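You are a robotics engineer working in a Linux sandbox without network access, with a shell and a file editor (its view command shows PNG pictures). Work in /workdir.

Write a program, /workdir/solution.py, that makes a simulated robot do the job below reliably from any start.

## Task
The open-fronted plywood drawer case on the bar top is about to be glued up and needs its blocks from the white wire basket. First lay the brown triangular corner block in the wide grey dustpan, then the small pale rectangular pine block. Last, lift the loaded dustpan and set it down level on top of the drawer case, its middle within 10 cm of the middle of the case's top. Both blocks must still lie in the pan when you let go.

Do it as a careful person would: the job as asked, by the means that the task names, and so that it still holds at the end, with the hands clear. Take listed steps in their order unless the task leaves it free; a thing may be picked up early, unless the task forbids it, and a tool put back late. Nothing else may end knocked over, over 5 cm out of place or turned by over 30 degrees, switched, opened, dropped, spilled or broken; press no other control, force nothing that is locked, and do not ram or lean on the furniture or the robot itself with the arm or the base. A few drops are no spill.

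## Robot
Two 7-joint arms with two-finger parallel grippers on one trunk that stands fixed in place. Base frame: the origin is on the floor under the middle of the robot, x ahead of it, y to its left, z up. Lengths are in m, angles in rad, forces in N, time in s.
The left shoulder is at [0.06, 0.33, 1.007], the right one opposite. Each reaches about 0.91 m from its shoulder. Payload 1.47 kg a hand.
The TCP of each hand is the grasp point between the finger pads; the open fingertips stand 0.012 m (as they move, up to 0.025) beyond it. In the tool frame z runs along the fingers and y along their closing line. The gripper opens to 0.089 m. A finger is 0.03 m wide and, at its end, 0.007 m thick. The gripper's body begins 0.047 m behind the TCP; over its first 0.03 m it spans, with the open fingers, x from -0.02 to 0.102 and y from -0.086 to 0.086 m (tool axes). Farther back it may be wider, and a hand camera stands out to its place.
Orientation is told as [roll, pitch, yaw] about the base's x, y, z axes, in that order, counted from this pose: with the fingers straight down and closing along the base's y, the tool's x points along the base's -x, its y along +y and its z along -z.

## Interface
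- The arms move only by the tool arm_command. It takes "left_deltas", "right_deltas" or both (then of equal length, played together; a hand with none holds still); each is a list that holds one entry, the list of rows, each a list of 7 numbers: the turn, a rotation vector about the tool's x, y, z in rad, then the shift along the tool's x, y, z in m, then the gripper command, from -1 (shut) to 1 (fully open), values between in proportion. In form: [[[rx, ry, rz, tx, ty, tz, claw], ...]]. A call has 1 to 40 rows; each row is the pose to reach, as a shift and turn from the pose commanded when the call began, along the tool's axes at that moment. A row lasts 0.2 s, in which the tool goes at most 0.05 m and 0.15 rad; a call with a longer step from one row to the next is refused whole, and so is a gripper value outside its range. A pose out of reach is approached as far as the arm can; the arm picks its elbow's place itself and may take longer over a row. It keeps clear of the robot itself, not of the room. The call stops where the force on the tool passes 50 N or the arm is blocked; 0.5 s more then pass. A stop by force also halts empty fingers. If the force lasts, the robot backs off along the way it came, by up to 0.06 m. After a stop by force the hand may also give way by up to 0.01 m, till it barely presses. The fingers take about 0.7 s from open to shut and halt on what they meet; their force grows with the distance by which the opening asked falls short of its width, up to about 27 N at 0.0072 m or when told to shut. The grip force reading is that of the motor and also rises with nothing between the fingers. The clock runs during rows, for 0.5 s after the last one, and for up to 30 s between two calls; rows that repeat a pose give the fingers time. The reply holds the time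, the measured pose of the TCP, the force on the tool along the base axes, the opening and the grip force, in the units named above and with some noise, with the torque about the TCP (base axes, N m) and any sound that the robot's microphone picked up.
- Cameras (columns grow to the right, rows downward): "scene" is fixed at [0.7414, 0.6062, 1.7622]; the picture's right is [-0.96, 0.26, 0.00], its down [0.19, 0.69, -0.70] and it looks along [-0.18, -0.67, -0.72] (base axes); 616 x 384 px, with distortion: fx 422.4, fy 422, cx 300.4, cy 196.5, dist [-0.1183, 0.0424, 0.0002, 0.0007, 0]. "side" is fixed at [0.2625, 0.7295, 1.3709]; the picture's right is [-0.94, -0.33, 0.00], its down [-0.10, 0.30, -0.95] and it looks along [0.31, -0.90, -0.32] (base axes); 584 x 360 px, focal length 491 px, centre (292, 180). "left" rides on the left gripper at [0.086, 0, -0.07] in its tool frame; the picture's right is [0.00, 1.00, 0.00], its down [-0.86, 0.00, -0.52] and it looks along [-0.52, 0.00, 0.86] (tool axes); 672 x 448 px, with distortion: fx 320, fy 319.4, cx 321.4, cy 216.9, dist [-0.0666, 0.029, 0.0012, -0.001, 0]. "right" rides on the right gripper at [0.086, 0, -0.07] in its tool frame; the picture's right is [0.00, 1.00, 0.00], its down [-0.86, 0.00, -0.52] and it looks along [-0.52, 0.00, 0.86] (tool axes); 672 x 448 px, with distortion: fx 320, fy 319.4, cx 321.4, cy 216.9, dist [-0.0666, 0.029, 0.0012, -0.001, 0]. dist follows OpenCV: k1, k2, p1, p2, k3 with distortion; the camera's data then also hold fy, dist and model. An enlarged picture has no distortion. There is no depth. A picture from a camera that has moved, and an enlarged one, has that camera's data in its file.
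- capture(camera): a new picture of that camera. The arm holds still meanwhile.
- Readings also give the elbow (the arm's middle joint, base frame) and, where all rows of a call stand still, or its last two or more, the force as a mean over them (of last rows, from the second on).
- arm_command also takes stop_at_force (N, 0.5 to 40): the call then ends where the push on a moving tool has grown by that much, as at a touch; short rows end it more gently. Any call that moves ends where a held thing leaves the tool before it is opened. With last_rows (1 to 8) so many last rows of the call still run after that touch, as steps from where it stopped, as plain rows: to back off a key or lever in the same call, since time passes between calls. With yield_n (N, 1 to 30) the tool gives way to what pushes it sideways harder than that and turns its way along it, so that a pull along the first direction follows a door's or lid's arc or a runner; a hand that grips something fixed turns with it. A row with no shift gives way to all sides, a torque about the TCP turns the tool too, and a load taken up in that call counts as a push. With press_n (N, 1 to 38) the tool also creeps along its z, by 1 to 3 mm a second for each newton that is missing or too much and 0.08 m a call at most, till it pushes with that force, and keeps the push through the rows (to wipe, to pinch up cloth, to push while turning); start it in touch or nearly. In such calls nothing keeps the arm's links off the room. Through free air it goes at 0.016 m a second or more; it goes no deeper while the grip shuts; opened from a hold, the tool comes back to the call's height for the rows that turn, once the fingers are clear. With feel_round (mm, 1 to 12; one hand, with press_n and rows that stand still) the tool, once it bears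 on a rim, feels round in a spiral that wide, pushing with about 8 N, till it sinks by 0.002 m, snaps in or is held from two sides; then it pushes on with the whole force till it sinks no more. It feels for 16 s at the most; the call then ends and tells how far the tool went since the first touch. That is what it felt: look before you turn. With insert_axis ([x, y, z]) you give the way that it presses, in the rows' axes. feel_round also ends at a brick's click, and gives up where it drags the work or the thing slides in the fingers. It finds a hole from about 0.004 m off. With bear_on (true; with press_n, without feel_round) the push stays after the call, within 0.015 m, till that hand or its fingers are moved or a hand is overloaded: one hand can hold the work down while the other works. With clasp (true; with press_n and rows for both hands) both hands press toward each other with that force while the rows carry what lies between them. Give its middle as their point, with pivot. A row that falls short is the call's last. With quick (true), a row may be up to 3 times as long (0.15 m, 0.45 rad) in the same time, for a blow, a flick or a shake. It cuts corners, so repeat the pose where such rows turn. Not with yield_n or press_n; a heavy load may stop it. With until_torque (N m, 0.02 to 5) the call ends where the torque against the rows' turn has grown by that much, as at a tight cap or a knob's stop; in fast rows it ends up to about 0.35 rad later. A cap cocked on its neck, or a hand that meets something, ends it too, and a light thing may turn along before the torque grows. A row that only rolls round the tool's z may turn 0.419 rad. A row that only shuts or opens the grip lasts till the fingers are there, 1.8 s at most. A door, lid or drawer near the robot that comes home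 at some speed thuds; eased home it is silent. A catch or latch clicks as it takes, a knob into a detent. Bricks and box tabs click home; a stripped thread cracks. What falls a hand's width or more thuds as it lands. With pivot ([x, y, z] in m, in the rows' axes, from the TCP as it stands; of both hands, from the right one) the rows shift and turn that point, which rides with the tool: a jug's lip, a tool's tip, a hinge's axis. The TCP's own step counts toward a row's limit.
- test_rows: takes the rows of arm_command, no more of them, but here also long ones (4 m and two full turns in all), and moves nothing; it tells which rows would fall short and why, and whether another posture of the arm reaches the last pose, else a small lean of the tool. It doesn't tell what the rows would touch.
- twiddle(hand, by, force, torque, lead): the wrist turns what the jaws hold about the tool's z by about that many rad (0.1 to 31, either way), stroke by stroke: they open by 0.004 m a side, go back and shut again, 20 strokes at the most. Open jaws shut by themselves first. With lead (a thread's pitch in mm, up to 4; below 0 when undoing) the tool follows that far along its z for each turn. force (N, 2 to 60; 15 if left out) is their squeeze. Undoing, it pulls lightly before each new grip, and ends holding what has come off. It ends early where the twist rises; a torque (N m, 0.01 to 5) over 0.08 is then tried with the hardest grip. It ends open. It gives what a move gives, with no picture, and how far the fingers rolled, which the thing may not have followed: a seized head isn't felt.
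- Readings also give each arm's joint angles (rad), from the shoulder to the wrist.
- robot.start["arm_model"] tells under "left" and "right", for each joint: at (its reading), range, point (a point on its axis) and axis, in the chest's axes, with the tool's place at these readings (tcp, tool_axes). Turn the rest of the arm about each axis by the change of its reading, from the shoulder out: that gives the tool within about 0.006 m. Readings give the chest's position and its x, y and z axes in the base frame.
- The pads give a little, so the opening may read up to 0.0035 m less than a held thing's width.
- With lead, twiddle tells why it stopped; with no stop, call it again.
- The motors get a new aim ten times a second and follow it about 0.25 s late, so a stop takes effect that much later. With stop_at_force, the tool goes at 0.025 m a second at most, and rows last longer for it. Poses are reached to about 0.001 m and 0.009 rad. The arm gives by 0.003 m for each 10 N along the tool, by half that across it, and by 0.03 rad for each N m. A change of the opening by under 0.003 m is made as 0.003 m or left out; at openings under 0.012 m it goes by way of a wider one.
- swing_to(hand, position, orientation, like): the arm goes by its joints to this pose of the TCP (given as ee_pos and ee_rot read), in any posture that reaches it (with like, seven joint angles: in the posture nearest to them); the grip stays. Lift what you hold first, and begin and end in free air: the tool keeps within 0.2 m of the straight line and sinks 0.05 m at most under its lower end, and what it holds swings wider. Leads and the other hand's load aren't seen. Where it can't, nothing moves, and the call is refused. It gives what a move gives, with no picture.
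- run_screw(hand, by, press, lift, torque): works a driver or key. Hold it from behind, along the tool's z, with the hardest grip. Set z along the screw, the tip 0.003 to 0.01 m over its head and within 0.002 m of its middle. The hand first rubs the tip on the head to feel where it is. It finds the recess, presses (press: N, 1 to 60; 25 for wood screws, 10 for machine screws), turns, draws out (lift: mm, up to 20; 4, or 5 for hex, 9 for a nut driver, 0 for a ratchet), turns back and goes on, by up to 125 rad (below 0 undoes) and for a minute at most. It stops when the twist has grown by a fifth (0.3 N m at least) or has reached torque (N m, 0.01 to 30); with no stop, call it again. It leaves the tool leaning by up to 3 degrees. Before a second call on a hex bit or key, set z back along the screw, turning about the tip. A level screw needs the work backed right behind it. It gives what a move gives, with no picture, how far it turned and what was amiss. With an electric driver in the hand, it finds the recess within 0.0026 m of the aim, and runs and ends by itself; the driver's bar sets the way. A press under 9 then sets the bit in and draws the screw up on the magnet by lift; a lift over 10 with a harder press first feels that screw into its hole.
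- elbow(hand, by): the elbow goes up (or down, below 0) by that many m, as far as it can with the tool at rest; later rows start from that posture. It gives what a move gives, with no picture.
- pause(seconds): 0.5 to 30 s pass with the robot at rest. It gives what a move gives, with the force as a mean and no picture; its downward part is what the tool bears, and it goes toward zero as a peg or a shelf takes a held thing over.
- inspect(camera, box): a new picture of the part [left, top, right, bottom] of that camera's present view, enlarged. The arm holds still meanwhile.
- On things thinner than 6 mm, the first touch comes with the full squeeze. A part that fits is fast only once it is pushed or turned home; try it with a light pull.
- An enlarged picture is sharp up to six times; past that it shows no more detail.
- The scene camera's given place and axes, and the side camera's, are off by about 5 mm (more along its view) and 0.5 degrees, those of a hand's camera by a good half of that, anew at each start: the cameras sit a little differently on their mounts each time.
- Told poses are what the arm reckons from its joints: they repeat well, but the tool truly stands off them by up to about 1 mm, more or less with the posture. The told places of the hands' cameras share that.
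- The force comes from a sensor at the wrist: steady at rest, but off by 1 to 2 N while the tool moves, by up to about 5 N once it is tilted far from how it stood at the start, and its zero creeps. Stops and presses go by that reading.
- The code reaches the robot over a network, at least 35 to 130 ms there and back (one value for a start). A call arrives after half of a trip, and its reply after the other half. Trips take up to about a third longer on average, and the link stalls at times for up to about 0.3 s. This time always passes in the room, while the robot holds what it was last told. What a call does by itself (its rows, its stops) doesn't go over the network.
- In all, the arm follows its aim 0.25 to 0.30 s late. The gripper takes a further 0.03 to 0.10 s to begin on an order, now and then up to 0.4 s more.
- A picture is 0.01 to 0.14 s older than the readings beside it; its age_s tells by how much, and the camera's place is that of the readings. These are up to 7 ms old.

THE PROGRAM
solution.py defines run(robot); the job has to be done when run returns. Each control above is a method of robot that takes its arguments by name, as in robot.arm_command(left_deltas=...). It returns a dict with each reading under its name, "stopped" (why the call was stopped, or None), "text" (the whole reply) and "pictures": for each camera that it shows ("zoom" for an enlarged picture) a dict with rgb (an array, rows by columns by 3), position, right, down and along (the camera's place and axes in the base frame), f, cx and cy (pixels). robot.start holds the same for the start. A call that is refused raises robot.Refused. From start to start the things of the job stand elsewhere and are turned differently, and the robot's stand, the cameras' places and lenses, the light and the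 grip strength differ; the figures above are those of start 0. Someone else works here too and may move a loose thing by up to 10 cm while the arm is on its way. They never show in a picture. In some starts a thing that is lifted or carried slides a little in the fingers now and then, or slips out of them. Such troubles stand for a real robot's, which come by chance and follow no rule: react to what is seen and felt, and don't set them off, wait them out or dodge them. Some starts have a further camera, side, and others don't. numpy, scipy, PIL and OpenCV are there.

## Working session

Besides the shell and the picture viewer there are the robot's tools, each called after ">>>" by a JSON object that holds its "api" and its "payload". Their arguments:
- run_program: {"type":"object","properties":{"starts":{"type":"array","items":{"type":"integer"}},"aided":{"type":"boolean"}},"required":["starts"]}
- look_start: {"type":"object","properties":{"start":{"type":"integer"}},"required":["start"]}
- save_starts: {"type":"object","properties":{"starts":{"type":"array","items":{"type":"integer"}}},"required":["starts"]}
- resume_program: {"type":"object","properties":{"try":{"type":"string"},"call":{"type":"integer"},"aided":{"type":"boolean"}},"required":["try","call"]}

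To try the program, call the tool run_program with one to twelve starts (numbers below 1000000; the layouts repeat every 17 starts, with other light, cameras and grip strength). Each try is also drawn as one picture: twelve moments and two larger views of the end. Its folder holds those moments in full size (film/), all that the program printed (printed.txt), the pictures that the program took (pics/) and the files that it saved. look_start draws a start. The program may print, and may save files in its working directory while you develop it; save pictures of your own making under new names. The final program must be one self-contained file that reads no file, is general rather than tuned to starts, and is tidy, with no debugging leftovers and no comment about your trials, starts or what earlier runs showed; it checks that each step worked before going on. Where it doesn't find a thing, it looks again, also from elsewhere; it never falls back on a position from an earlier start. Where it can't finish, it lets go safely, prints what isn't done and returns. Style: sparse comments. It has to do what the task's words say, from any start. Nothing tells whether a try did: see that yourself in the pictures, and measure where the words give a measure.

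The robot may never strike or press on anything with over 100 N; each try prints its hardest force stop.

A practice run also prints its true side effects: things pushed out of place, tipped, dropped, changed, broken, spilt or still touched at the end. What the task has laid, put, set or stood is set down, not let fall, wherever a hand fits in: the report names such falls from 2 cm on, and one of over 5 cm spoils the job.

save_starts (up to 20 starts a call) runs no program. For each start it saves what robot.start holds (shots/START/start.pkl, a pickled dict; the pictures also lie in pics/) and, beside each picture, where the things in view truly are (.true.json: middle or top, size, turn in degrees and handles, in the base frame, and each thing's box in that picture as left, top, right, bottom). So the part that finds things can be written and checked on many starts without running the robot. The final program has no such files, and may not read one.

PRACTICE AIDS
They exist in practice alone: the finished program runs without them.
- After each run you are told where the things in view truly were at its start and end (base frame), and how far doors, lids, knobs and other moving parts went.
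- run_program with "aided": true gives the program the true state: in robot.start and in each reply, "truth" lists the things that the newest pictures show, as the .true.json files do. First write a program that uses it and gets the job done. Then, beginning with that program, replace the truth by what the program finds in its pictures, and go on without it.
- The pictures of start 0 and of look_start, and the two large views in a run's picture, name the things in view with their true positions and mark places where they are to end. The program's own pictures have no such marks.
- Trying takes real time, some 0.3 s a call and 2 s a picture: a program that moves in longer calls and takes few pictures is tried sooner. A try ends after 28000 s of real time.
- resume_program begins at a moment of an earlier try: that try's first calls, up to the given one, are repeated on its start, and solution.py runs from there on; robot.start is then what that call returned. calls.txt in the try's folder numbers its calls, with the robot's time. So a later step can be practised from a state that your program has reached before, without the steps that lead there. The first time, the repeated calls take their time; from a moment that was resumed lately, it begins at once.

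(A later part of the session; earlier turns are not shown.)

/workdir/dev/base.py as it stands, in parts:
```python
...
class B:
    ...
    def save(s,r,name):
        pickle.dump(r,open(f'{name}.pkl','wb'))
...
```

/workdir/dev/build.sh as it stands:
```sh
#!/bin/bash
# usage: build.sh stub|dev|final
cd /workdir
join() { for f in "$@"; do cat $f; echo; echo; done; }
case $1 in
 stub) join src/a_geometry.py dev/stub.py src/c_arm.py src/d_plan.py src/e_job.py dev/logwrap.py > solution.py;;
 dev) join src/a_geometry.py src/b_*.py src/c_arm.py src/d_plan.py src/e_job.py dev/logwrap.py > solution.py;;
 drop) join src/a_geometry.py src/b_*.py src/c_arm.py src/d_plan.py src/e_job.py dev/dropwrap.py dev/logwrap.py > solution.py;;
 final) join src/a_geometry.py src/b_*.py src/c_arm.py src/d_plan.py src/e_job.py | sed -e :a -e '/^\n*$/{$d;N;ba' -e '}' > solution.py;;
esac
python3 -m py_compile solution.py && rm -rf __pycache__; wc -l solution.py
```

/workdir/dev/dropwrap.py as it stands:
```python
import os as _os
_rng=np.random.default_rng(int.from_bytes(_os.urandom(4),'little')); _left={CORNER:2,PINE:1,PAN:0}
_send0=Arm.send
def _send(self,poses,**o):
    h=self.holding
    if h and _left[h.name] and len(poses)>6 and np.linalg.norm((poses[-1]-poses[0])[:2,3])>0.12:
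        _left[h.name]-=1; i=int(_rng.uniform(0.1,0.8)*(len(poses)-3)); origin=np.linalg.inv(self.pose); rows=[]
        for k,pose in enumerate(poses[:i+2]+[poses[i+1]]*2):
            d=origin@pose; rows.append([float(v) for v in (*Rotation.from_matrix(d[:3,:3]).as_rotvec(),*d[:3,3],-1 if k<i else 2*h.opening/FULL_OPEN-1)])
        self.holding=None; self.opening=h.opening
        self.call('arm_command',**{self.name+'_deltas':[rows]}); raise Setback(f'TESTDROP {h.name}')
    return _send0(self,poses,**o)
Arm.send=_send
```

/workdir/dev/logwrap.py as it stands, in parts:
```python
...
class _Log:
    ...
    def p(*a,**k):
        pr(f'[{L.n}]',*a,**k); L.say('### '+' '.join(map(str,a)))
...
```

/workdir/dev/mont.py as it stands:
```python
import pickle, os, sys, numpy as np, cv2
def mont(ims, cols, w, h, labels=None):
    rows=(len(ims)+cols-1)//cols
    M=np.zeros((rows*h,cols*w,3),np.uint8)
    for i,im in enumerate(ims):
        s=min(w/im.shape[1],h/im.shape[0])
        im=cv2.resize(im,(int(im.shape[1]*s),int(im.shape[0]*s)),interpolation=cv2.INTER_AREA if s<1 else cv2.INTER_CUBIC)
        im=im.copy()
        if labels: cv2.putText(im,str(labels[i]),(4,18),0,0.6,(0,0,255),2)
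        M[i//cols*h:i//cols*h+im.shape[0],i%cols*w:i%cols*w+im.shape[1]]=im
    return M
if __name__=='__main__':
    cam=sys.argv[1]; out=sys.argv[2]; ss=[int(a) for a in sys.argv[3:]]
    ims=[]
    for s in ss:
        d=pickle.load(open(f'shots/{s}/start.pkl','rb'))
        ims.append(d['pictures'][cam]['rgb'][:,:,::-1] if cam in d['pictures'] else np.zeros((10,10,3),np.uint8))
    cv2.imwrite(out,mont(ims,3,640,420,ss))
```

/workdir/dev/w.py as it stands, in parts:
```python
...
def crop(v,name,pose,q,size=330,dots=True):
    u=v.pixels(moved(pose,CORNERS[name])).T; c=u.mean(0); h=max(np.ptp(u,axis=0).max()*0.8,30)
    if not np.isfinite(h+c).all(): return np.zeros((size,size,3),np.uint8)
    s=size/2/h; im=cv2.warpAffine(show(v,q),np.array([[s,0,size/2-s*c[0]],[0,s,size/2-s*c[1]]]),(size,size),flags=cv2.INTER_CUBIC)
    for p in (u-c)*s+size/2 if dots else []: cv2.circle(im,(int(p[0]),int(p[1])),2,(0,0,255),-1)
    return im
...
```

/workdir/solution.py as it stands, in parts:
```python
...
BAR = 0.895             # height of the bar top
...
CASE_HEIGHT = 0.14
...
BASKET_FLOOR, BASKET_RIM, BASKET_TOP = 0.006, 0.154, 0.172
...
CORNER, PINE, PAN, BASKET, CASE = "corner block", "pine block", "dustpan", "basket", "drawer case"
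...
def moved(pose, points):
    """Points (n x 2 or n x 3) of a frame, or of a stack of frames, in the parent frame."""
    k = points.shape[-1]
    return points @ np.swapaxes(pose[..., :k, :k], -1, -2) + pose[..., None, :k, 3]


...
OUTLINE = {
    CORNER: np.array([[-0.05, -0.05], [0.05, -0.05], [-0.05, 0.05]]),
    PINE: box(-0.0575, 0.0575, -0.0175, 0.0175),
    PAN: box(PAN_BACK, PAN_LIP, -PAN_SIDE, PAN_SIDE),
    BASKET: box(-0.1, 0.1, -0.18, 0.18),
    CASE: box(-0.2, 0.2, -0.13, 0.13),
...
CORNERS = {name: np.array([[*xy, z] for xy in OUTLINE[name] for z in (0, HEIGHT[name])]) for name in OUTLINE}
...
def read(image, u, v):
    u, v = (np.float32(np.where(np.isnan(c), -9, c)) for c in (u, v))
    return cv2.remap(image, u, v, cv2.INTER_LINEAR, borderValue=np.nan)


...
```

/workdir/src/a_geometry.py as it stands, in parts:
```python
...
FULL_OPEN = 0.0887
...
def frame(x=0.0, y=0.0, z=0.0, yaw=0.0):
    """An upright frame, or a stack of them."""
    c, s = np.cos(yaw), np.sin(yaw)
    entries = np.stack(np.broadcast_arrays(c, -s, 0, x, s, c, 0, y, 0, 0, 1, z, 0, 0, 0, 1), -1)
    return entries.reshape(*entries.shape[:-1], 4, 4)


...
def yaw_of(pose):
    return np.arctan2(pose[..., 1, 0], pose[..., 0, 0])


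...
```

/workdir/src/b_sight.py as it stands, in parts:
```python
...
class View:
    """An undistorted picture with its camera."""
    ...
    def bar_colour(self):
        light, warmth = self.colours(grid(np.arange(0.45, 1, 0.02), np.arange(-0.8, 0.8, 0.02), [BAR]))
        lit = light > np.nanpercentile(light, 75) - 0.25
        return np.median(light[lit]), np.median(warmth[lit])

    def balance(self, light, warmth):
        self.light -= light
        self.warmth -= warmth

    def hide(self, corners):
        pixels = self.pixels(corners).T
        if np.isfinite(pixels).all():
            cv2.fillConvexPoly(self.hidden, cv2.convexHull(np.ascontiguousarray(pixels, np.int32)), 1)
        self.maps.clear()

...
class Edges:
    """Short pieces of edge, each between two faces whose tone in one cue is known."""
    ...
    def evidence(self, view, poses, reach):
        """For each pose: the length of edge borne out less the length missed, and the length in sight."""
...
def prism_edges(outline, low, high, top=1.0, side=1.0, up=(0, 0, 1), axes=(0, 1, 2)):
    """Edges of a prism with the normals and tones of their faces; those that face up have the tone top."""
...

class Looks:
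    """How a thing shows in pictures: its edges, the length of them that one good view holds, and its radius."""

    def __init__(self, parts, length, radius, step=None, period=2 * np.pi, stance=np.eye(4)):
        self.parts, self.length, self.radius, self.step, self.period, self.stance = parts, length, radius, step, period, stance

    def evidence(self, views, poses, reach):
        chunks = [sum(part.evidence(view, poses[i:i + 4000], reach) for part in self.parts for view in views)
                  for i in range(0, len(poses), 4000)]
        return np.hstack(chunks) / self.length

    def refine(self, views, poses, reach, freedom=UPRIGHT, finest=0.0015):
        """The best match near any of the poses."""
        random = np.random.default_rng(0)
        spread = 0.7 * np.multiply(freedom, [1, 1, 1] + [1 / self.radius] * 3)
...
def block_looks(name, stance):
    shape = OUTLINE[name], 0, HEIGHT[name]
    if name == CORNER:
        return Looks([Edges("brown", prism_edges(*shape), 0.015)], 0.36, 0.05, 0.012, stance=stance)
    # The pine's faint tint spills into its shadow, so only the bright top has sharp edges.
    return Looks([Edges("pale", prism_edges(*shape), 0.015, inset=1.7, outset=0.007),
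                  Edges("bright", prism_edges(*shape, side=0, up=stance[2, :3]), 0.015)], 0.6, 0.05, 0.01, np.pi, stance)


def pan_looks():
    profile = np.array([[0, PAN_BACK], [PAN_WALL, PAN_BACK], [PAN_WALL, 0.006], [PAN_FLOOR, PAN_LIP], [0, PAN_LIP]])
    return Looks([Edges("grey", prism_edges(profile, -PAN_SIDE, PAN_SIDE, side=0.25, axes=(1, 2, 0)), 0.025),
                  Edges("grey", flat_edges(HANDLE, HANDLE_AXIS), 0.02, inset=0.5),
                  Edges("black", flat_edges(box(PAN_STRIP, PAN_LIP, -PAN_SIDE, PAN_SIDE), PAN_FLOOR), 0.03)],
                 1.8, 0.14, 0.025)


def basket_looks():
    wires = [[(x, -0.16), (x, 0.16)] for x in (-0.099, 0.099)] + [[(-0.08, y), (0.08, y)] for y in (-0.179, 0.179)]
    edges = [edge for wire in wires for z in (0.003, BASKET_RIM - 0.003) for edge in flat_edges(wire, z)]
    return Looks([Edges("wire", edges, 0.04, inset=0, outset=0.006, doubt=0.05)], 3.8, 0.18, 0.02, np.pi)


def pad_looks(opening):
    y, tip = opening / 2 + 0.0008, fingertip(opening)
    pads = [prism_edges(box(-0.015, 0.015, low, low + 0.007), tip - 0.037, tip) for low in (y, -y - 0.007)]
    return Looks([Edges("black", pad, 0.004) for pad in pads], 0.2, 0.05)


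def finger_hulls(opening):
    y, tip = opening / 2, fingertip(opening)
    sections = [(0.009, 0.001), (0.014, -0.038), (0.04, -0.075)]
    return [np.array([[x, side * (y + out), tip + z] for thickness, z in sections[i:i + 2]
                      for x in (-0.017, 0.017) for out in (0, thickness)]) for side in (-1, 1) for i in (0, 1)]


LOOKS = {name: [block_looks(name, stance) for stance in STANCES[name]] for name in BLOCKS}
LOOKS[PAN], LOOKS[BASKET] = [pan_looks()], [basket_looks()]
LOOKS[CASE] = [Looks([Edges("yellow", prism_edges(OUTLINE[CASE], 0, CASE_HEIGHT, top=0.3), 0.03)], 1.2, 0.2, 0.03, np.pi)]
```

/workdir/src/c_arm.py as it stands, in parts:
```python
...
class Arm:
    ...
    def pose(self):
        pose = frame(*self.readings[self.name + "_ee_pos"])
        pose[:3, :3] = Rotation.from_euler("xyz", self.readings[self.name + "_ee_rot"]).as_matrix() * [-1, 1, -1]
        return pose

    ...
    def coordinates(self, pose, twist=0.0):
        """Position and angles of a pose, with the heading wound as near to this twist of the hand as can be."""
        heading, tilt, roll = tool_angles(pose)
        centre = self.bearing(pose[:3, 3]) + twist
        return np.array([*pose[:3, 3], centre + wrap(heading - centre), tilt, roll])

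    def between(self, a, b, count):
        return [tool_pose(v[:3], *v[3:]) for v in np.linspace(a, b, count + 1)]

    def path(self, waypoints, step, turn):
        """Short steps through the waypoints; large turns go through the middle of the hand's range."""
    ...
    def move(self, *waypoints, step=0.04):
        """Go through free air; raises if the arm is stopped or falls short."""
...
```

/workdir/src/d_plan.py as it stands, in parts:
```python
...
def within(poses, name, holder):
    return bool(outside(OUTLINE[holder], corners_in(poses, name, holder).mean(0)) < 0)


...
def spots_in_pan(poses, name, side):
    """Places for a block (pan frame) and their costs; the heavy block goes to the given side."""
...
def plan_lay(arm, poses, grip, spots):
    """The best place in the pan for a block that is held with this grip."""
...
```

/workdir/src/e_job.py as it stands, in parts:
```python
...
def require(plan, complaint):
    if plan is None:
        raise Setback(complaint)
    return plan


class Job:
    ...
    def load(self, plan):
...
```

```bash
cd /workdir; dev/build.sh final; awk 'length>120{print FILENAME": "FNR": "length": "$0}' src/*.py; python3 -m pyflakes solution.py 2>&1 | head; python3 - <<'P'
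import ast,re
s=open('solution.py').read(); t=ast.parse(s)
names=set()
for n in ast.walk(t):
    if isinstance(n,(ast.FunctionDef,ast.ClassDef)): names.add(n.name)
    if isinstance(n,ast.Name) and isinstance(n.ctx,ast.Store): names.add(n.id)
    if isinstance(n,ast.Attribute) and isinstance(n.ctx,ast.Store): names.add(n.attr)
    if isinstance(n,ast.arg): names.add(n.arg)
for n in sorted(names):
    if len(re.findall(r'\b'+n+r'\b',s))<2: print('once',n)
P
grep -n '#' solution.py | grep -v -- '-----' | cut -c1-150
```

```text
1262 solution.py
src/b_sight.py: 127: 127:         self.parts, self.length, self.radius, self.step, self.period, self.stance = parts, length, radius, step, period, stance
src/b_sight.py: 177: 121:                   Edges("bright", prism_edges(*shape, side=0, up=stance[2, :3]), 0.015)], 0.6, 0.05, 0.01, np.pi, stance)
src/b_sight.py: 209: 122: LOOKS[CASE] = [Looks([Edges("yellow", prism_edges(OUTLINE[CASE], 0, CASE_HEIGHT, top=0.3), 0.03)], 1.2, 0.2, 0.03, np.pi)]
src/c_arm.py: 210: 121:             self.move(*map(self.eased, self.between(self.coordinates(first, self.twist), self.coordinates(last), 5)[1:]))
src/d_plan.py: 62: 124:     return BAR + BASKET_TOP + 0.045 if within(poses, name, BASKET) else moved(poses[name], CORNERS[name])[:, 2].max() + 0.12
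src/e_job.py: 82: 124:             plan = require(plan_lay(arm, self.poses, grip, spots_in_pan(self.poses, name, side)), "the pan is out of reach")
python3.13: No module named pyflakes
once run
12:BAR = 0.895             # height of the bar top
13:CRUISE = 1.17           # TCP height that clears everything on the bar
16:SCREW_HEIGHT = 0.025    # screws may stand proud near the ends of the case's top
146:# A block lies flat, unless it has tumbled onto a narrow side.
228:# Cues are worked out from log brightness and warmth of colour, both relative to the bar top.
383:    quality: float      # about 0.5 for a true match and 0 for none
384:    seen: float         # how much of the thing was in sight, in good views
391:    # The pine's faint tint spills into its shadow, so only the bright top has sharp edges.
428:# The quality from which a match is believed; things come before those that they may bear.
570:    STRETCH = 0.632     # greatest shoulder-to-wrist distance that is planned with
571:    TWIST = 2.6         # greatest turn of the hand from the middle of its range
581:        self.mishaps = []       # tool poses that did not work out
793:    pose: np.ndarray        # the tool in the frame of the thing
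797:    side: int = 0           # side of the pan's handle on which the back wall is pinched
805:    goal: np.ndarray        # where the thing goes
806:    side: int = 0           # side of the pan that is meant for the heavy block
857:        # One pad lies on the long side and the other on the right-angled edge.
945:    # The lowest edge of the fingertips goes over the middle of the top, or the block would tip.
950:    # A block on a narrow side rocks back unless it is drawn far enough to fall flat.
957:        # The block lags behind the fingertips and may go only three quarters of the way.
970:    # The fingertips bear on the back wall and the palm on the handle.
972:    # The pads lie flat on the back wall, leaning in under the handle.
1064:    # The bar is taken to begin just before the nearest thing that stands on it.
1100:        self.origin = None      # where the held thing was picked up
1101:        self.retries = 0        # setbacks since the last step that worked
1156:            # Draw away from the wires, which would catch the block.
1237:        # The corner block is laid anew if the pan cannot be carried with it on that side.
```

```bash
cd /workdir; python3 - <<'P'
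import re
def sub(f,a,b):
    s=open(f).read(); assert s.count(a)==1,(f,a); open(f,'w').write(s.replace(a,b))
sub('src/b_sight.py','''class Looks:
    """How a thing shows in pictures: its edges, the length of them that one good view holds, and its radius."""

    def __init__(self, parts, length, radius, step=None, period=2 * np.pi, stance=np.eye(4)):
        self.parts, self.length, self.radius, self.step, self.period, self.stance = parts, length, radius, step, period, stance
''','''class Looks:
    """How a thing shows in pictures: its edges, the length of them that one good view holds, and its radius."""

    def __init__(self, parts, length, radius, step=None, period=2 * np.pi, stance=np.eye(4)):
        self.parts, self.length, self.radius = parts, length, radius
        self.step, self.period, self.stance = step, period, stance
''')
sub('src/b_sight.py','''    return Looks([Edges("pale", prism_edges(*shape), 0.015, inset=1.7, outset=0.007),
                  Edges("bright", prism_edges(*shape, side=0, up=stance[2, :3]), 0.015)], 0.6, 0.05, 0.01, np.pi, stance)
''','''    return Looks([Edges("pale", prism_edges(*shape), 0.015, inset=1.7, outset=0.007),
                  Edges("bright", prism_edges(*shape, side=0, up=stance[2, :3]), 0.015)],
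                 0.6, 0.05, 0.01, np.pi, stance)
''')
sub('src/b_sight.py','''def pad_looks(opening):''','''def case_looks():
    return Looks([Edges("yellow", prism_edges(OUTLINE[CASE], 0, CASE_HEIGHT, top=0.3), 0.03)], 1.2, 0.2, 0.03, np.pi)


def pad_looks(opening):''')
sub('src/b_sight.py','''LOOKS[PAN], LOOKS[BASKET] = [pan_looks()], [basket_looks()]
LOOKS[CASE] = [Looks([Edges("yellow", prism_edges(OUTLINE[CASE], 0, CASE_HEIGHT, top=0.3), 0.03)], 1.2, 0.2, 0.03, np.pi)]
''','''LOOKS |= {PAN: [pan_looks()], BASKET: [basket_looks()], CASE: [case_looks()]}
''')
sub('src/c_arm.py','''            self.move(*map(self.eased, self.between(self.coordinates(first, self.twist), self.coordinates(last), 5)[1:]))
''','''            way = self.between(self.coordinates(first, self.twist), self.coordinates(last), 5)
            self.move(*map(self.eased, way[1:]))
''')
sub('src/d_plan.py','''    return BAR + BASKET_TOP + 0.045 if within(poses, name, BASKET) else moved(poses[name], CORNERS[name])[:, 2].max() + 0.12
''','''    if within(poses, name, BASKET):
        return BAR + BASKET_TOP + 0.045
    return moved(poses[name], CORNERS[name])[:, 2].max() + 0.12
''')
sub('src/e_job.py','''            plan = require(plan_lay(arm, self.poses, grip, spots_in_pan(self.poses, name, side)), "the pan is out of reach")
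''','''            spots = spots_in_pan(self.poses, name, side)
            plan = require(plan_lay(arm, self.poses, grip, spots), "the pan is out of reach")
''')
P
dev/build.sh final; awk 'length>120' solution.py
python3 - <<'P'
import glob,json,collections
c=collections.defaultdict(collections.Counter)
for f in glob.glob('/workdir/shots/*/pics/*scene*.true.json'):
    d=json.load(open(f)); things=d if isinstance(d,list) else d.get('things',d)
    for t in things:
        if t['name'] in('corner block','pine block','dustpan','freezer basket','plywood drawer case'):
            c[t['name']][(tuple(t.get('size',[])),tuple(t.get('foot_top_z',[])))]+=1
for k,v in c.items(): print(k,dict(v))
P
ls shots | wc -l
```

```text
1271 solution.py
corner block {((0.1, 0.1, 0.038), (0.901, 0.939)): 16}
dustpan {((0.343, 0.245, 0.064), (0.895, 0.959)): 16}
pine block {((0.115, 0.035, 0.019), (0.901, 0.92)): 16}
plywood drawer case {((0.4, 0.26, 0.14), (0.895, 1.035)): 16}
freezer basket {((0.206, 0.392, 0.17), (0.895, 1.065)): 14}
16
```

>>> {"api": "run_program", "payload": {"starts": [11,61,63,64,65,66]}}

```text
start 11: the simulator could not run this start; take another

start 61: the program ran to its end; ended at 544 s after 341 calls; force stops 0; side effects: none; picture: runs/027_start61/film.png
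truly, at the start (base frame, m): corner block middle [0.55, 0.09, 0.92], turned -90.0 degrees; dustpan middle [0.57, -0.378, 0.927], turned 90.0 degrees; pine block middle [0.55, 0.23, 0.91], turned 0.0 degrees; plywood drawer case middle [0.903, -0.253, 0.965], turned -102.0 degrees; freezer basket middle [0.55, 0.16, 0.98], turned 0.0 degrees; heavy program button middle [0.4, -0.058, 0.815], slid to -0.0 (shut 0.0, open 0.002); normal program button middle [0.4, -0.082, 0.815], slid to -0.0 (shut 0.0, open 0.002); eco program button middle [0.4, -0.105, 0.815], slid to -0.0 (shut 0.0, open 0.002)
truly, at the end (base frame, m): corner block middle [0.912, -0.323, 1.059], turned -116.0 degrees; dustpan middle [0.87, -0.246, 1.068], turned -13.0 degrees; pine block middle [0.934, -0.193, 1.049], turned -160.0 degrees; plywood drawer case middle [0.903, -0.253, 0.965], turned -102.0 degrees; freezer basket middle [0.55, 0.16, 0.98], turned 0.0 degrees
truly, parts that move: heavy program button slides from 0 (shut) to 2 (open) mm: -0 at the start, -0 to -0 on the way, -0 at the end; normal program button slides from 0 (shut) to 2 (open) mm: -0 at the start, -0 to -0 on the way, -0 at the end; eco program button slides from 0 (shut) to 2 (open) mm: -0 at the start, -0 to -0 on the way, -0 at the end; half driven screw slides from 0 (shut) to 16 (open) mm: 9.7 at the start, 9.7 to 9.7 on the way, 9.7 at the end; started screw slides from 0 (shut) to 16 (open) mm: 0.1 at the start, 0.1 to 0.1 on the way, 0.1 at the end; tape hook slides from 0 (shut) to 600 (open) mm: -0 at the start, -0 to -0 on the way, -0 at the end; tape measure lock slides from 0 (shut) to 13 (open) mm: 0 at the start, 0 to 0 on the way, 0 at the end; short bar clamp trigger turns from 0 (shut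) to 24 (open) degrees: -0 at the start, -0 to -0 on the way, -0 at the end
Setback: the dustpan slipped out of the fingers.
Setback: the corner block slipped out of the fingers.
Setback: the corner block slipped out of the fingers.
Setback: the corner block slipped out of the fingers.
Setback: the corner block slipped out of the fingers.
Setback: the corner block slipped out of the fingers.
Setback: the corner block slipped out of the fingers.
Setback: the corner block slipped out of the fingers.
Done: both blocks lie in the pan, which stands on the middle of the case.

start 63: the program ran to its end; ended at 208 s after 128 calls; force stops 0; side effects: none; picture: runs/027_start63/film.png
truly, at the start (base frame, m): corner block middle [0.45, 0.49, 0.92], turned -90.0 degrees; dustpan middle [0.434, -0.012, 0.927], turned 7.0 degrees; pine block middle [0.45, 0.63, 0.91], turned 0.0 degrees; plywood drawer case middle [0.835, 0.243, 0.965], turned 94.0 degrees; dishwasher start button middle [0.3, 0.08, 0.819], slid to -0.0 (shut 0.0, open 0.002)
truly, at the end (base frame, m): corner block middle [0.862, 0.176, 1.058], turned -102.0 degrees; dustpan middle [0.803, 0.243, 1.068], turned 4.0 degrees; pine block middle [0.851, 0.287, 1.049], turned -26.0 degrees; plywood drawer case middle [0.835, 0.243, 0.965], turned 94.0 degrees; freezer basket middle [0.45, 0.56, 0.98], turned 0.0 degrees
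truly, parts that move: dishwasher start button slides from 0 (shut) to 2 (open) mm: -0 at the start, -0 to -0 on the way, -0 at the end; started nail slides from 0 (shut) to 20 (open) mm: 20 at the start, 20 to 20 on the way, 20 at the end; tape hook slides from 0 (shut) to 600 (open) mm: -0 at the start, -0 to -0 on the way, -0 at the end; tape measure lock slides from 0 (shut) to 13 (open) mm: 0 at the start, 0 to 0 on the way, 0 at the end; short bar clamp trigger turns from 0 (shut) to 24 (open) degrees: -0 at the start, -0 to -0 on the way, -0 at the end; cordless driver trigger slides from 0 (shut) to 8 (open) mm: -0 at the start, -0 to -0 on the way, -0 at the end; short bar clamp jaw slides from 0 (shut) to 167 (open) mm: 15 at the start, 15 to 15 on the way, 15 at the end
Setback: the corner block has moved.
Done: both blocks lie in the pan, which stands on the middle of the case.

start 64: the program ran to its end; ended at 1180 s after 591 calls; force stops 0; side effects: none; picture: runs/027_start64/film.png
truly, at the start (base frame, m): corner block middle [0.55, 0.14, 0.92], turned -90.0 degrees; dustpan middle [0.498, -0.305, 0.927], turned 94.0 degrees; pine block middle [0.55, 0.28, 0.91], turned 0.0 degrees; plywood drawer case middle [0.896, -0.217, 0.965], turned -108.0 degrees; freezer basket middle [0.55, 0.21, 0.98], turned 0.0 degrees; heavy program button middle [0.4, -0.008, 0.815], slid to -0.0 (shut 0.0, open 0.002); normal program button middle [0.4, -0.031, 0.815], slid to -0.0 (shut 0.0, open 0.002); eco program button middle [0.4, -0.055, 0.815], slid to -0.0 (shut 0.0, open 0.002); glass program button middle [0.4, -0.078, 0.815], slid to -0.0 (shut 0.0, open 0.002); rapid program button middle [0.4, -0.102, 0.815], slid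 to -0.0 (shut 0.0, open 0.002); rinse program button middle [0.4, -0.125, 0.815], slid to -0.0 (shut 0.0, open 0.002)
truly, at the end (base frame, m): corner block middle [0.944, -0.168, 1.059], turned 82.0 degrees; dustpan middle [0.862, -0.21, 1.068], turned -8.0 degrees; pine block middle [0.937, -0.247, 1.051], turned -174.0 degrees; plywood drawer case middle [0.896, -0.217, 0.965], turned -108.0 degrees
truly, parts that move: heavy program button slides from 0 (shut) to 2 (open) mm: -0 at the start, -0 to -0 on the way, -0 at the end; normal program button slides from 0 (shut) to 2 (open) mm: -0 at the start, -0 to -0 on the way, -0 at the end; eco program button slides from 0 (shut) to 2 (open) mm: -0 at the start, -0 to -0 on the way, -0 at the end; glass program button slides from 0 (shut) to 2 (open) mm: -0 at the start, -0 to -0 on the way, -0 at the end; rapid program button slides from 0 (shut) to 2 (open) mm: -0 at the start, -0 to -0 on the way, -0 at the end; rinse program button slides from 0 (shut) to 2 (open) mm: -0 at the start, -0 to -0 on the way, -0 at the end; tape hook slides from 0 (shut) to 600 (open) mm: -0 at the start, -0 to -0 on the way, -0 at the end; tape measure lock slides from 0 (shut) to 13 (open) mm: 0 at the start, 0 to 0 on the way, 0 at the end
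Setback: the corner block slipped out of the fingers.
Setback: the corner block slipped out of the fingers.
Setback: the corner block slipped out of the fingers.
Setback: the corner block slipped out of the fingers.
Setback: the corner block slipped out of the fingers.
Setback: the dustpan could not be found.
Setback: the dustpan could not be found.
Setback: the dustpan could not be found.
Setback: the dustpan could not be found.
Setback: the dustpan could not be found.
Setback: the dustpan could not be found.
Setback: the dustpan could not be found.
Setback: the dustpan could not be found.
Setback: the dustpan could not be found.
Setback: the dustpan could not be found.
Setback: the dustpan could not be found.
Setback: the dustpan could not be found.
Setback: the dustpan could not be found.
Setback: the dustpan could not be found.
Setback: the dustpan could not be found.
Setback: the dustpan could not be found.
Not done: the result could not be checked.

start 65: the program ran to its end; ended at 237 s after 132 calls; force stops 0; side effects: none; picture: runs/027_start65/film.png
truly, at the start (base frame, m): corner block middle [0.55, 0.19, 0.92], turned -90.0 degrees; dustpan middle [0.533, -0.248, 0.927], turned -64.0 degrees; pine block middle [0.55, 0.33, 0.91], turned 0.0 degrees; plywood drawer case middle [0.888, -0.223, 0.965], turned 95.0 degrees; freezer basket middle [0.55, 0.26, 0.98], turned 0.0 degrees
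truly, at the end (base frame, m): corner block middle [0.884, -0.179, 1.059], turned 110.0 degrees; dustpan middle [0.856, -0.224, 1.068], turned 5.0 degrees; pine block middle [0.912, -0.28, 1.049], turned 5.0 degrees; plywood drawer case middle [0.888, -0.223, 0.965], turned 95.0 degrees; freezer basket middle [0.55, 0.26, 0.98], turned 0.0 degrees
truly, parts that move: started nail slides from 0 (shut) to 20 (open) mm: 20 at the start, 20 to 20 on the way, 20 at the end; dishwasher door turns from 0 (shut) to 88 (open) degrees: 0 at the start, 0 to 0 on the way, 0 at the end; tape hook slides from 0 (shut) to 600 (open) mm: -0 at the start, -0 to -0 on the way, -0 at the end; tape measure lock slides from 0 (shut) to 13 (open) mm: 0 at the start, 0 to 0 on the way, 0 at the end; half driven screw slides from 0 (shut) to 16 (open) mm: 9.7 at the start, 9.7 to 9.7 on the way, 9.7 at the end; short bar clamp trigger turns from 0 (shut) to 24 (open) degrees: -0 at the start, -0 to -0 on the way, -0 at the end; short bar clamp release button slides from 0 (shut) to 3 (open) mm: -0 at the start, -0 to -0 on the way, -0 at the end; short bar clamp jaw slides from 0 (shut) to 167 (open) mm: 15 at the start, 15 to 15 on the way, 15 at the end
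Done: both blocks lie in the pan, which stands on the middle of the case.

start 66: the program ran to its end; ended at 203 s after 125 calls; force stops 0; side effects: none; picture: runs/027_start66/film.png
truly, at the start (base frame, m): corner block middle [0.4, -0.06, 0.92], turned -90.0 degrees; dustpan middle [0.413, -0.47, 0.927], turned 7.0 degrees; pine block middle [0.4, 0.08, 0.91], turned 0.0 degrees; plywood drawer case middle [0.798, -0.34, 0.965], turned -98.0 degrees; freezer basket middle [0.4, 0.01, 0.98], turned 0.0 degrees; tape hook middle [0.433, 0.238, 0.917], slid to -0.0 (shut 0.0, open 0.6); tape measure lock middle [0.48, 0.234, 0.917], slid to 0.0 (shut 0.0, open 0.013); heavy program button middle [0.25, -0.208, 0.815], slid to -0.0 (shut 0.0, open 0.002); normal program button middle [0.25, -0.231, 0.815], slid to -0.0 (shut 0.0, open 0.002); eco program button middle [0.25, -0.255, 0.815], slid to -0.0 (shut 0.0, open 0.002); tape measure middle [0.468, 0.281, 0.917], turned -90.0 degrees
truly, at the end (base frame, m): corner block middle [0.762, -0.34, 1.059], turned -113.0 degrees; dustpan middle [0.795, -0.376, 1.068], turned 82.0 degrees; pine block middle [0.864, -0.339, 1.049], turned 65.0 degrees; plywood drawer case middle [0.798, -0.34, 0.965], turned -98.0 degrees; tape hook middle [0.433, 0.238, 0.917], slid to -0.0 (shut 0.0, open 0.6); tape measure middle [0.468, 0.281, 0.917], turned -90.0 degrees; tape measure lock middle [0.48, 0.234, 0.917], slid to 0.0 (shut 0.0, open 0.013)
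truly, parts that move: tape hook slides from 0 (shut) to 600 (open) mm: -0 at the start, -0 to -0 on the way, -0 at the end; tape measure lock slides from 0 (shut) to 13 (open) mm: 0 at the start, 0 to 0 on the way, 0 at the end; heavy program button slides from 0 (shut) to 2 (open) mm: -0 at the start, -0 to -0 on the way, -0 at the end; normal program button slides from 0 (shut) to 2 (open) mm: -0 at the start, -0 to -0 on the way, -0 at the end; eco program button slides from 0 (shut) to 2 (open) mm: -0 at the start, -0 to -0 on the way, -0 at the end; started screw slides from 0 (shut) to 16 (open) mm: 0.1 at the start, 0.1 to 0.1 on the way, 0.1 at the end; glass program button slides from 0 (shut) to 2 (open) mm: -0 at the start, -0 to -0 on the way, -0 at the end; rapid program button slides from 0 (shut) to 2 (open) mm: -0 at the start, -0 to -0 on the way, -0 at the end
Setback: the corner block slipped out of the fingers.
Done: both blocks lie in the pan, which stands on the middle of the case.
```

View /workdir/runs/027_start64/film.png

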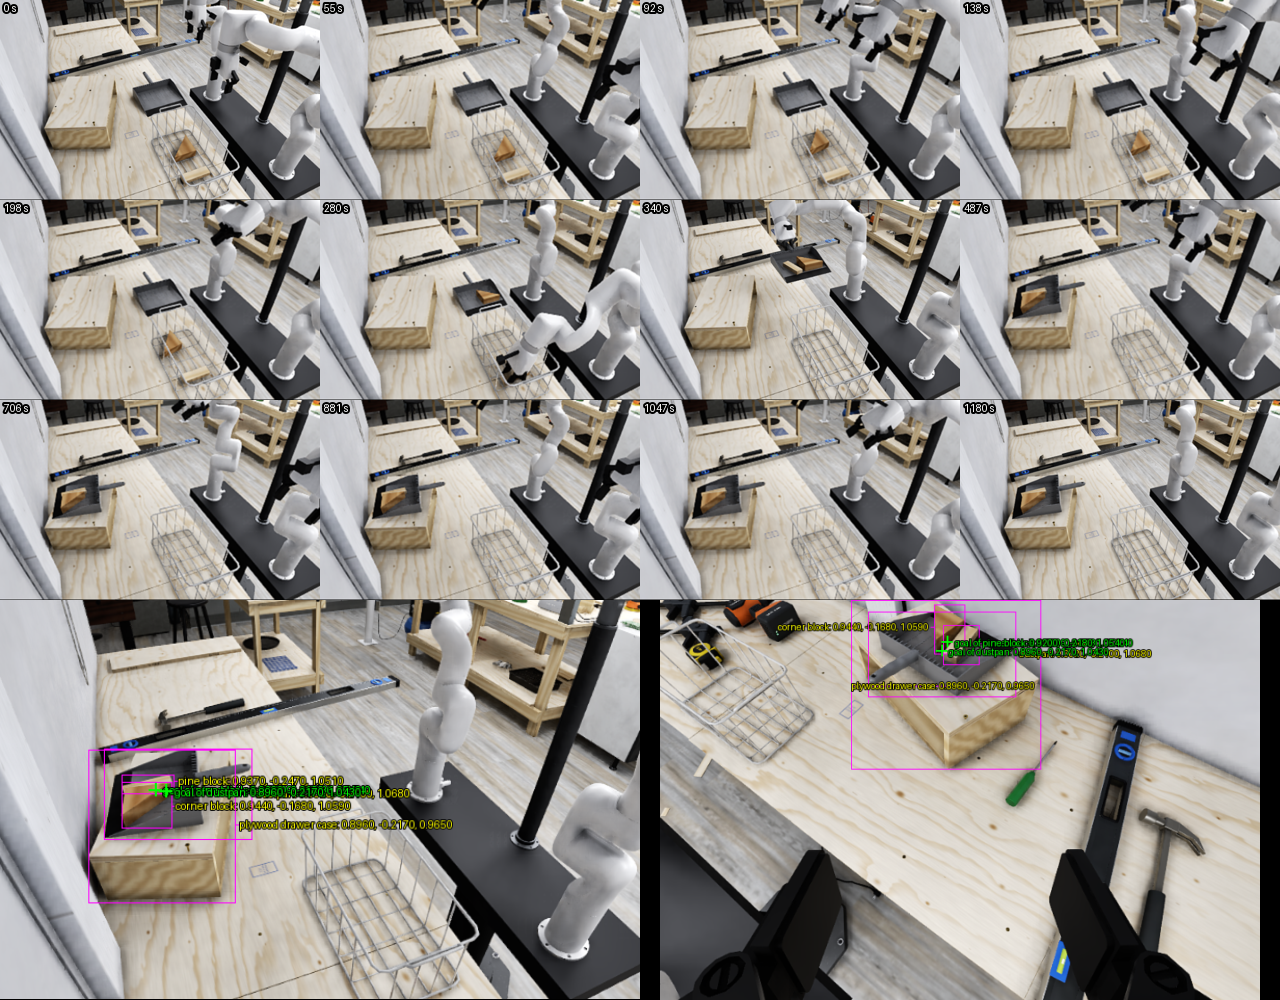

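```bash
cd /workdir; ls runs/027_start64; ls runs/027_start64/pics | wc -l; ls runs/027_start64/pics | grep png | head -400 | tr '\n' ' ' | cut -c1-3000; echo; head -80 runs/027_start64/calls.txt | tr '\n' ';'
```

```text
calls.txt
film
film.png
pics
printed.txt
solution.py
512
000_left.png 000_right.png 000_scene.png 000_side.png 004_left.png 005_right.png 008_left.png 009_right.png 014_left.png 017_left.png 029_left.png 030_right.png 034_left.png 035_right.png 040_left.png 043_left.png 058_left.png 059_right.png 063_left.png 064_right.png 069_left.png 072_left.png 084_left.png 085_right.png 089_left.png 090_right.png 095_left.png 098_left.png 110_left.png 111_right.png 115_left.png 116_right.png 120_left.png 123_left.png 136_left.png 137_right.png 140_left.png 141_right.png 146_left.png 148_left.png 160_left.png 162_left.png 163_right.png 172_left.png 173_right.png 176_left.png 177_right.png 182_left.png 184_left.png 195_left.png 198_left.png 199_right.png 208_left.png 210_right.png 213_left.png 214_right.png 218_right.png 221_right.png 222_left.png 228_right.png 229_left.png 230_scene.png 232_right.png 233_left.png 242_left.png 243_right.png 246_left.png 247_right.png 251_left.png 252_right.png 255_left.png 256_right.png 260_left.png 261_right.png 264_left.png 265_right.png 268_left.png 269_right.png 272_left.png 273_right.png 277_left.png 278_right.png 281_left.png 282_right.png 286_left.png 287_right.png 290_left.png 291_right.png 294_left.png 295_right.png 298_left.png 299_right.png 303_left.png 304_right.png 307_left.png 308_right.png 311_left.png 312_right.png 315_left.png 316_right.png 320_left.png 321_right.png 324_left.png 325_right.png 328_left.png 329_right.png 332_left.png 333_right.png 337_left.png 338_right.png 341_left.png 342_right.png 345_left.png 346_right.png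 349_left.png 350_right.png 354_left.png 355_right.png 358_left.png 359_right.png 362_left.png 363_right.png 366_left.png 367_right.png 371_left.png 372_right.png 375_left.png 376_right.png 379_left.png 380_right.png 383_left.png 384_right.png 387_left.png 388_right.png 391_left.png 392_right.png 396_left.png 397_right.png 400_left.png 401_right.png 404_left.png 405_right.png 408_left.png 409_right.png 413_left.png 414_right.png 417_left.png 418_right.png 421_left.png 422_right.png 425_left.png 426_right.png 429_left.png 430_right.png 434_left.png 435_right.png 438_left.png 439_right.png 442_left.png 443_right.png 446_left.png 447_right.png 451_left.png 452_right.png 455_left.png 456_right.png 459_left.png 460_right.png 463_left.png 464_right.png 467_left.png 468_right.png 471_left.png 472_right.png 475_left.png 476_right.png 480_left.png 481_right.png 484_left.png 485_right.png 488_left.png 489_right.png 492_left.png 493_right.png 496_left.png 497_right.png 501_left.png 502_right.png 505_left.png 506_right.png 509_left.png 510_right.png 513_left.png 514_right.png 517_left.png 518_right.png 522_left.png 523_right.png 526_left.png 527_right.png 530_left.png 531_right.png 534_left.png 535_right.png 538_left.png 539_right.png 542_left.png 543_right.png 546_left.png 547_right.png 550_left.png 551_right.png 555_left.png 556_right.png 559_left.png 560_right.png 563_left.png 564_right.png 567_left.png 568_right.png 571_left.png 572_right.png 575_left.p

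1 4.0 s swing_to;2 7.8 s swing_to;3 7.9 s capture;4 8.0 s capture;5 9.6 s arm_command;6 11.1 s arm_command;7 11.1 s capture;8 11.2 s capture;9 25.8 s swing_to;10 29.2 s swing_to;11 30.2 s arm_command;12 30.3 s capture;13 36.2 s arm_command;14 36.3 s capture;15 37.2 s arm_command;16 40.2 s arm_command;17 41.8 s arm_command;18 43.0 s arm_command;19 44.7 s arm_command;20 46.0 s arm_command;21 48.5 s swing_to;22 49.9 s arm_command;23 51.7 s swing_to;24 51.7 s capture;25 51.9 s capture;26 53.3 s arm_command;27 54.7 s arm_command;28 54.8 s capture;29 54.9 s capture;30 58.3 s swing_to;31 60.9 s swing_to;32 62.0 s arm_command;33 62.0 s capture;34 68.0 s arm_command;35 68.0 s capture;36 68.9 s arm_command;37 72.2 s arm_command;38 74.0 s arm_command;39 75.4 s arm_command;40 77.5 s arm_command;41 78.3 s arm_command;42 79.4 s arm_command;43 80.6 s arm_command;44 84.0 s swing_to;45 85.5 s arm_command;46 88.6 s swing_to;47 88.7 s capture;48 88.8 s capture;49 90.3 s arm_command;50 91.8 s arm_command;51 91.8 s capture;52 91.9 s capture;53 96.6 s swing_to;54 100.2 s swing_to;55 101.2 s arm_command;56 101.2 s capture;57 107.2 s arm_command;58 107.2 s capture;59 108.2 s arm_command;60 111.2 s arm_command;61 112.8 s arm_command;62 114.0 s arm_command;63 115.7 s arm_command;64 117.2 s arm_command;65 120.5 s swing_to;66 122.0 s arm_command;67 124.6 s swing_to;68 124.7 s capture;69 124.8 s capture;70 126.3 s arm_command;71 127.8 s arm_command;72 127.9 s capture;73 128.0 s capture;74 138.1 s swing_to;75 141.4 s swing_to;76 142.4 s arm_command;77 142.5 s capture;78 148.4 s arm_command;79 148.4 s capture;80 149.4 s arm_command;
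```

```bash
cd /workdir; cat runs/027_start64/pics/242_left.json; echo; python3 - <<'P'
from PIL import Image
d='/workdir/runs/027_start64/pics/'
fs=['242_left','243_right','246_left','247_right']
im=Image.new('RGB',(1344,896))
for i,f in enumerate(fs): im.paste(Image.open(d+f+'.png'),((i%2)*672,(i//2)*448))
im.save('/workdir/dev/m1.png')
P
sed -n 1,60p dev/w.py
```

```text
{"position": [0.4365, 0.2595, 1.5209], "right": [0.0025, -1.0, -0.0032], "down": [-0.8952, -0.0007, -0.4456], "along": [0.4456, 0.004, -0.8952], "f": 320.0, "cx": 321.4, "cy": 216.9, "fy": 319.4, "dist": [-0.0666, 0.029, 0.0012, -0.001, 0], "model": "radial", "age_s": 0.026}
import sys,time,glob,pickle,os; sys.path.insert(0,'/workdir/dev')
from mont import mont
for f in ('a_geometry','b_sight','b_track'): exec(open(f'/workdir/src/{f}.py').read())
def load_view(f):
    d=pickle.load(open(f,'rb')); v=View(d['picture']); v.balance(*d['colour']); v.position=d['position']
    v.hidden=np.unpackbits(d['hidden'])[:v.hidden.size].reshape(v.hidden.shape).copy(); v.picture=d['picture']; v.file=f; return v
def load_find(run,k):
    run=glob.glob(f'/workdir/runs/{run}')[0]; d=pickle.load(open(f'{run}/f{int(k):03d}.pkl','rb')); d['V']=[load_view(f'{run}/{f}') for f in d['views']]; return d
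def undist(p):
    K=np.array([[p['f'],0,p['cx']],[0,p['fy'],p['cy']],[0,0,1]]); return cv2.undistort(p['rgb'],K,np.array(p['dist']))[:,:,::-1].copy()
def show(v,q):
    if q=='rgb': return undist(v.picture)
    m=v.cue(q,0) if q in CUES else (v.light+2.2)*1.8 if q=='light' else (v.warmth+0.25)*10
    im=cv2.applyColorMap(np.clip(np.nan_to_num(m)*50,0,255).astype(np.uint8),cv2.COLORMAP_TURBO); im[v.hidden>0]//=2; im[v.hidden>0]+=60; return im
def crop(v,name,pose,q,size=330,dots=True):
    u=v.pixels(moved(pose,CORNERS[name])).T; c=u.mean(0); h=max(np.ptp(u,axis=0).max()*0.8,30)
    if not np.isfinite(h+c).all(): return np.zeros((size,size,3),np.uint8)
    s=size/2/h; im=cv2.warpAffine(show(v,q),np.array([[s,0,size/2-s*c[0]],[0,s,size/2-s*c[1]]]),(size,size),flags=cv2.INTER_CUBIC)
    for p in (u-c)*s+size/2 if dots else []: cv2.circle(im,(int(p[0]),int(p[1])),2,(0,0,255),-1)
    return im
if __name__=='__main__':
    ims=[];L=[]; qs=sys.argv[1].split(',')
    for a in sys.argv[2:]:
        d=load_find(*a.split(':')); n=d['name']; pose=d['true'] if d['true'] is not None else d['pose']; looks=LOOKS[n][stance_of(n,pose)]
        for q in qs:
            for v in d['V']:
                e=[p.evidence(v,d['pose'][None],0.003)[:,0] for p in looks.parts]
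                ims.append(crop(v,n,d['pose'],q)); L.append(' '.join(f'{a/max(b,1e-6):.2f}' for a,b in e))
    cv2.imwrite('/workdir/dev/m1.png',mont(ims,max(4,min(len(ims),4*(len(ims)>12)+4)),240,240,L))
```

View /workdir/dev/m1.png

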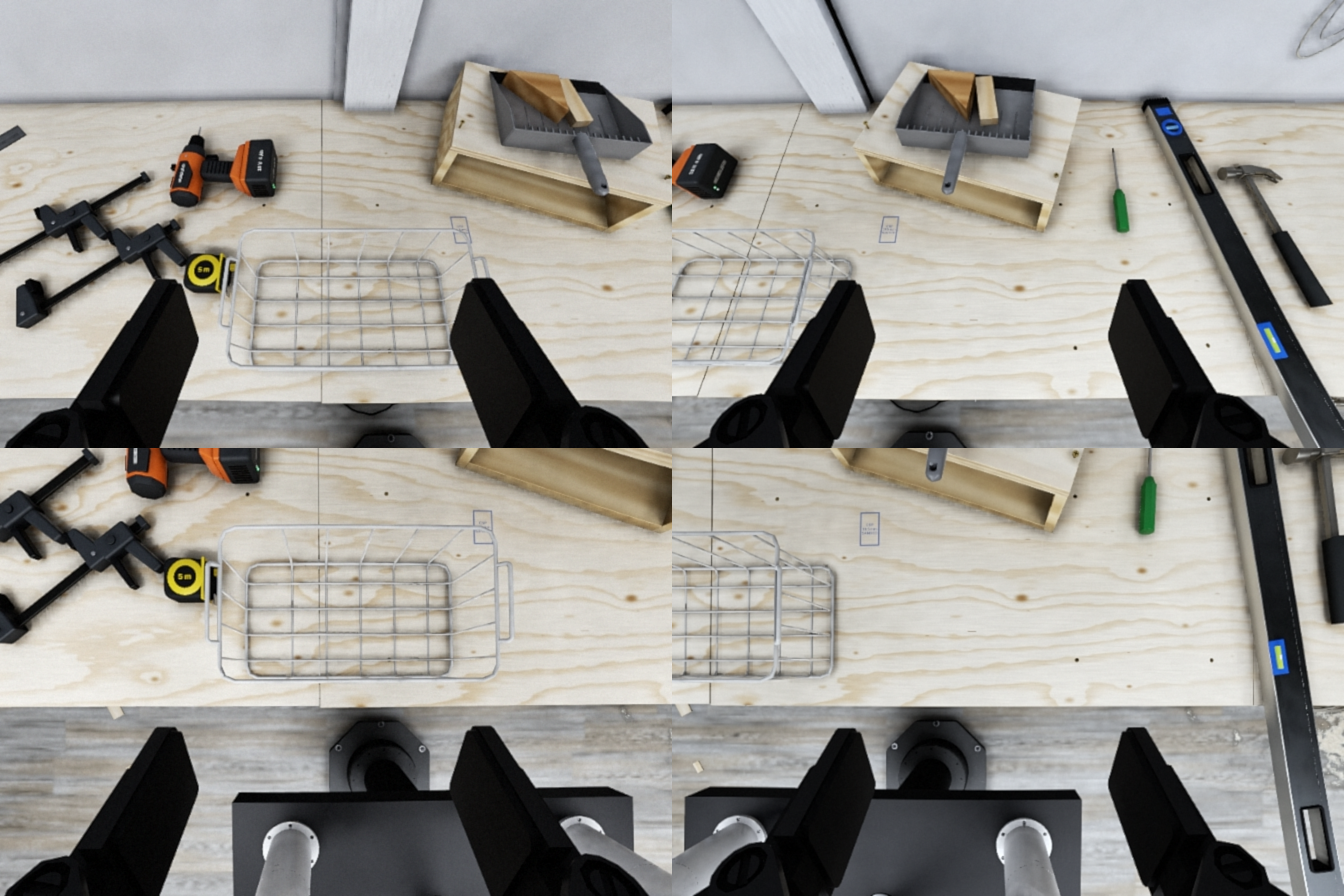

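```bash
cd /workdir; cat > dev/pv.py <<'P'
import sys,json,glob; sys.path.insert(0,'/workdir/dev')
from w import *
from PIL import Image
def pic(f):
    d=json.load(open(f[:-4]+'.json')); d['rgb']=np.array(Image.open(f).convert('RGB')); return d
def tool_of(d):
    T=np.eye(4); R=np.array([d['right'],d['down'],d['along']]).T@np.array([[0,1,0],[-0.8575,0,-0.5145],[-0.5145,0,0.8575]])
    T[:3,:3]=R; T[:3,3]=d['position']-R@[0.086,0,-0.07]; return T
def views(run,nums):
    fs=sorted(glob.glob(f'/workdir/runs/{run}/pics/*.png')); out=[]; col={}
    for n in nums:
        f=[x for x in fs if int(x.split('/')[-1][:3])==n][0]; cam=f[:-4].split('_')[-1]
        if cam not in col:
            f0=[x for x in fs if x.endswith(cam+'.png') and '/000_' not in x][0]; col[cam]=View(pic(f0)).bar_colour()
        d=pic(f); v=View(d); v.balance(*col[cam]); v.picture=d
        if cam!='scene':
            for h in finger_hulls(FULL_OPEN): v.hide(moved(tool_of(d),h))
        out.append(v)
    return out
def T_of(x,y,z,yaw,name):
    T=frame(x,y,z,np.radians(yaw)); return T@frame(x=0.001) if name==PAN else T
P
python3 - <<'P'
import sys; sys.path.insert(0,'/workdir/dev')
from pv import *
V=views('027_start64',[242,243,246,247,251,252,255,256,260,261,264,265])
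T=T_of(0.862,-0.21,1.035,-8,PAN); L=LOOKS[PAN][0]
for k in (4,8,12):
    m=L.refine(V[:k],T[None],0.008); print(k,m.quality,m.seen,m.pose[:3,3],np.degrees(yaw_of(m.pose)))
for v in V:
    print([np.round(p.evidence(v,m.pose[None],0.003)[:,0],2) for p in L.parts])
ims=[crop(V[i],PAN,m.pose,q) for q in ('rgb','grey','black') for i in (0,1,4,5)]
cv2.imwrite('/workdir/dev/m1.png',mont(ims,4,300,300,['']*12))
P
dev/build.sh dev
```

```text
4 0.17401472 1.8120533 [ 0.86476981 -0.20818384  1.035     ] -7.867416157238167
8 0.17344552 3.2444234 [ 0.86409147 -0.20799134  1.035     ] -7.893718896709084
12 0.1614031 5.090644 [ 0.86432628 -0.20764844  1.035     ] -7.4182436506207985
[array([0.12, 0.8 ], dtype=float32), array([-0.01,  0.26], dtype=float32), array([-0.03,  0.56], dtype=float32)]
[array([0.29, 0.74], dtype=float32), array([0.05, 0.25], dtype=float32), array([0.1 , 0.54], dtype=float32)]
[array([0., 0.], dtype=float32), array([0., 0.], dtype=float32), array([0., 0.], dtype=float32)]
[array([0., 0.], dtype=float32), array([0.05, 0.11], dtype=float32), array([0., 0.], dtype=float32)]
[array([0.1 , 0.46], dtype=float32), array([0., 0.], dtype=float32), array([-0.07,  0.44], dtype=float32)]
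[array([0.26, 0.77], dtype=float32), array([0.07, 0.27], dtype=float32), array([0.06, 0.53], dtype=float32)]
[array([0., 0.], dtype=float32), array([0., 0.], dtype=float32), array([0., 0.], dtype=float32)]
[array([0., 0.], dtype=float32), array([0.02, 0.11], dtype=float32), array([0., 0.], dtype=float32)]
[array([0.09, 0.77], dtype=float32), array([-0.04,  0.25], dtype=float32), array([-0.03,  0.55], dtype=float32)]
[array([0.28, 0.74], dtype=float32), array([0.04, 0.25], dtype=float32), array([0.1 , 0.54], dtype=float32)]
[array([0., 0.], dtype=float32), array([-0.01,  0.11], dtype=float32), array([0., 0.], dtype=float32)]
[array([0., 0.], dtype=float32), array([0.05, 0.11], dtype=float32), array([0., 0.], dtype=float32)]
1348 solution.py
```

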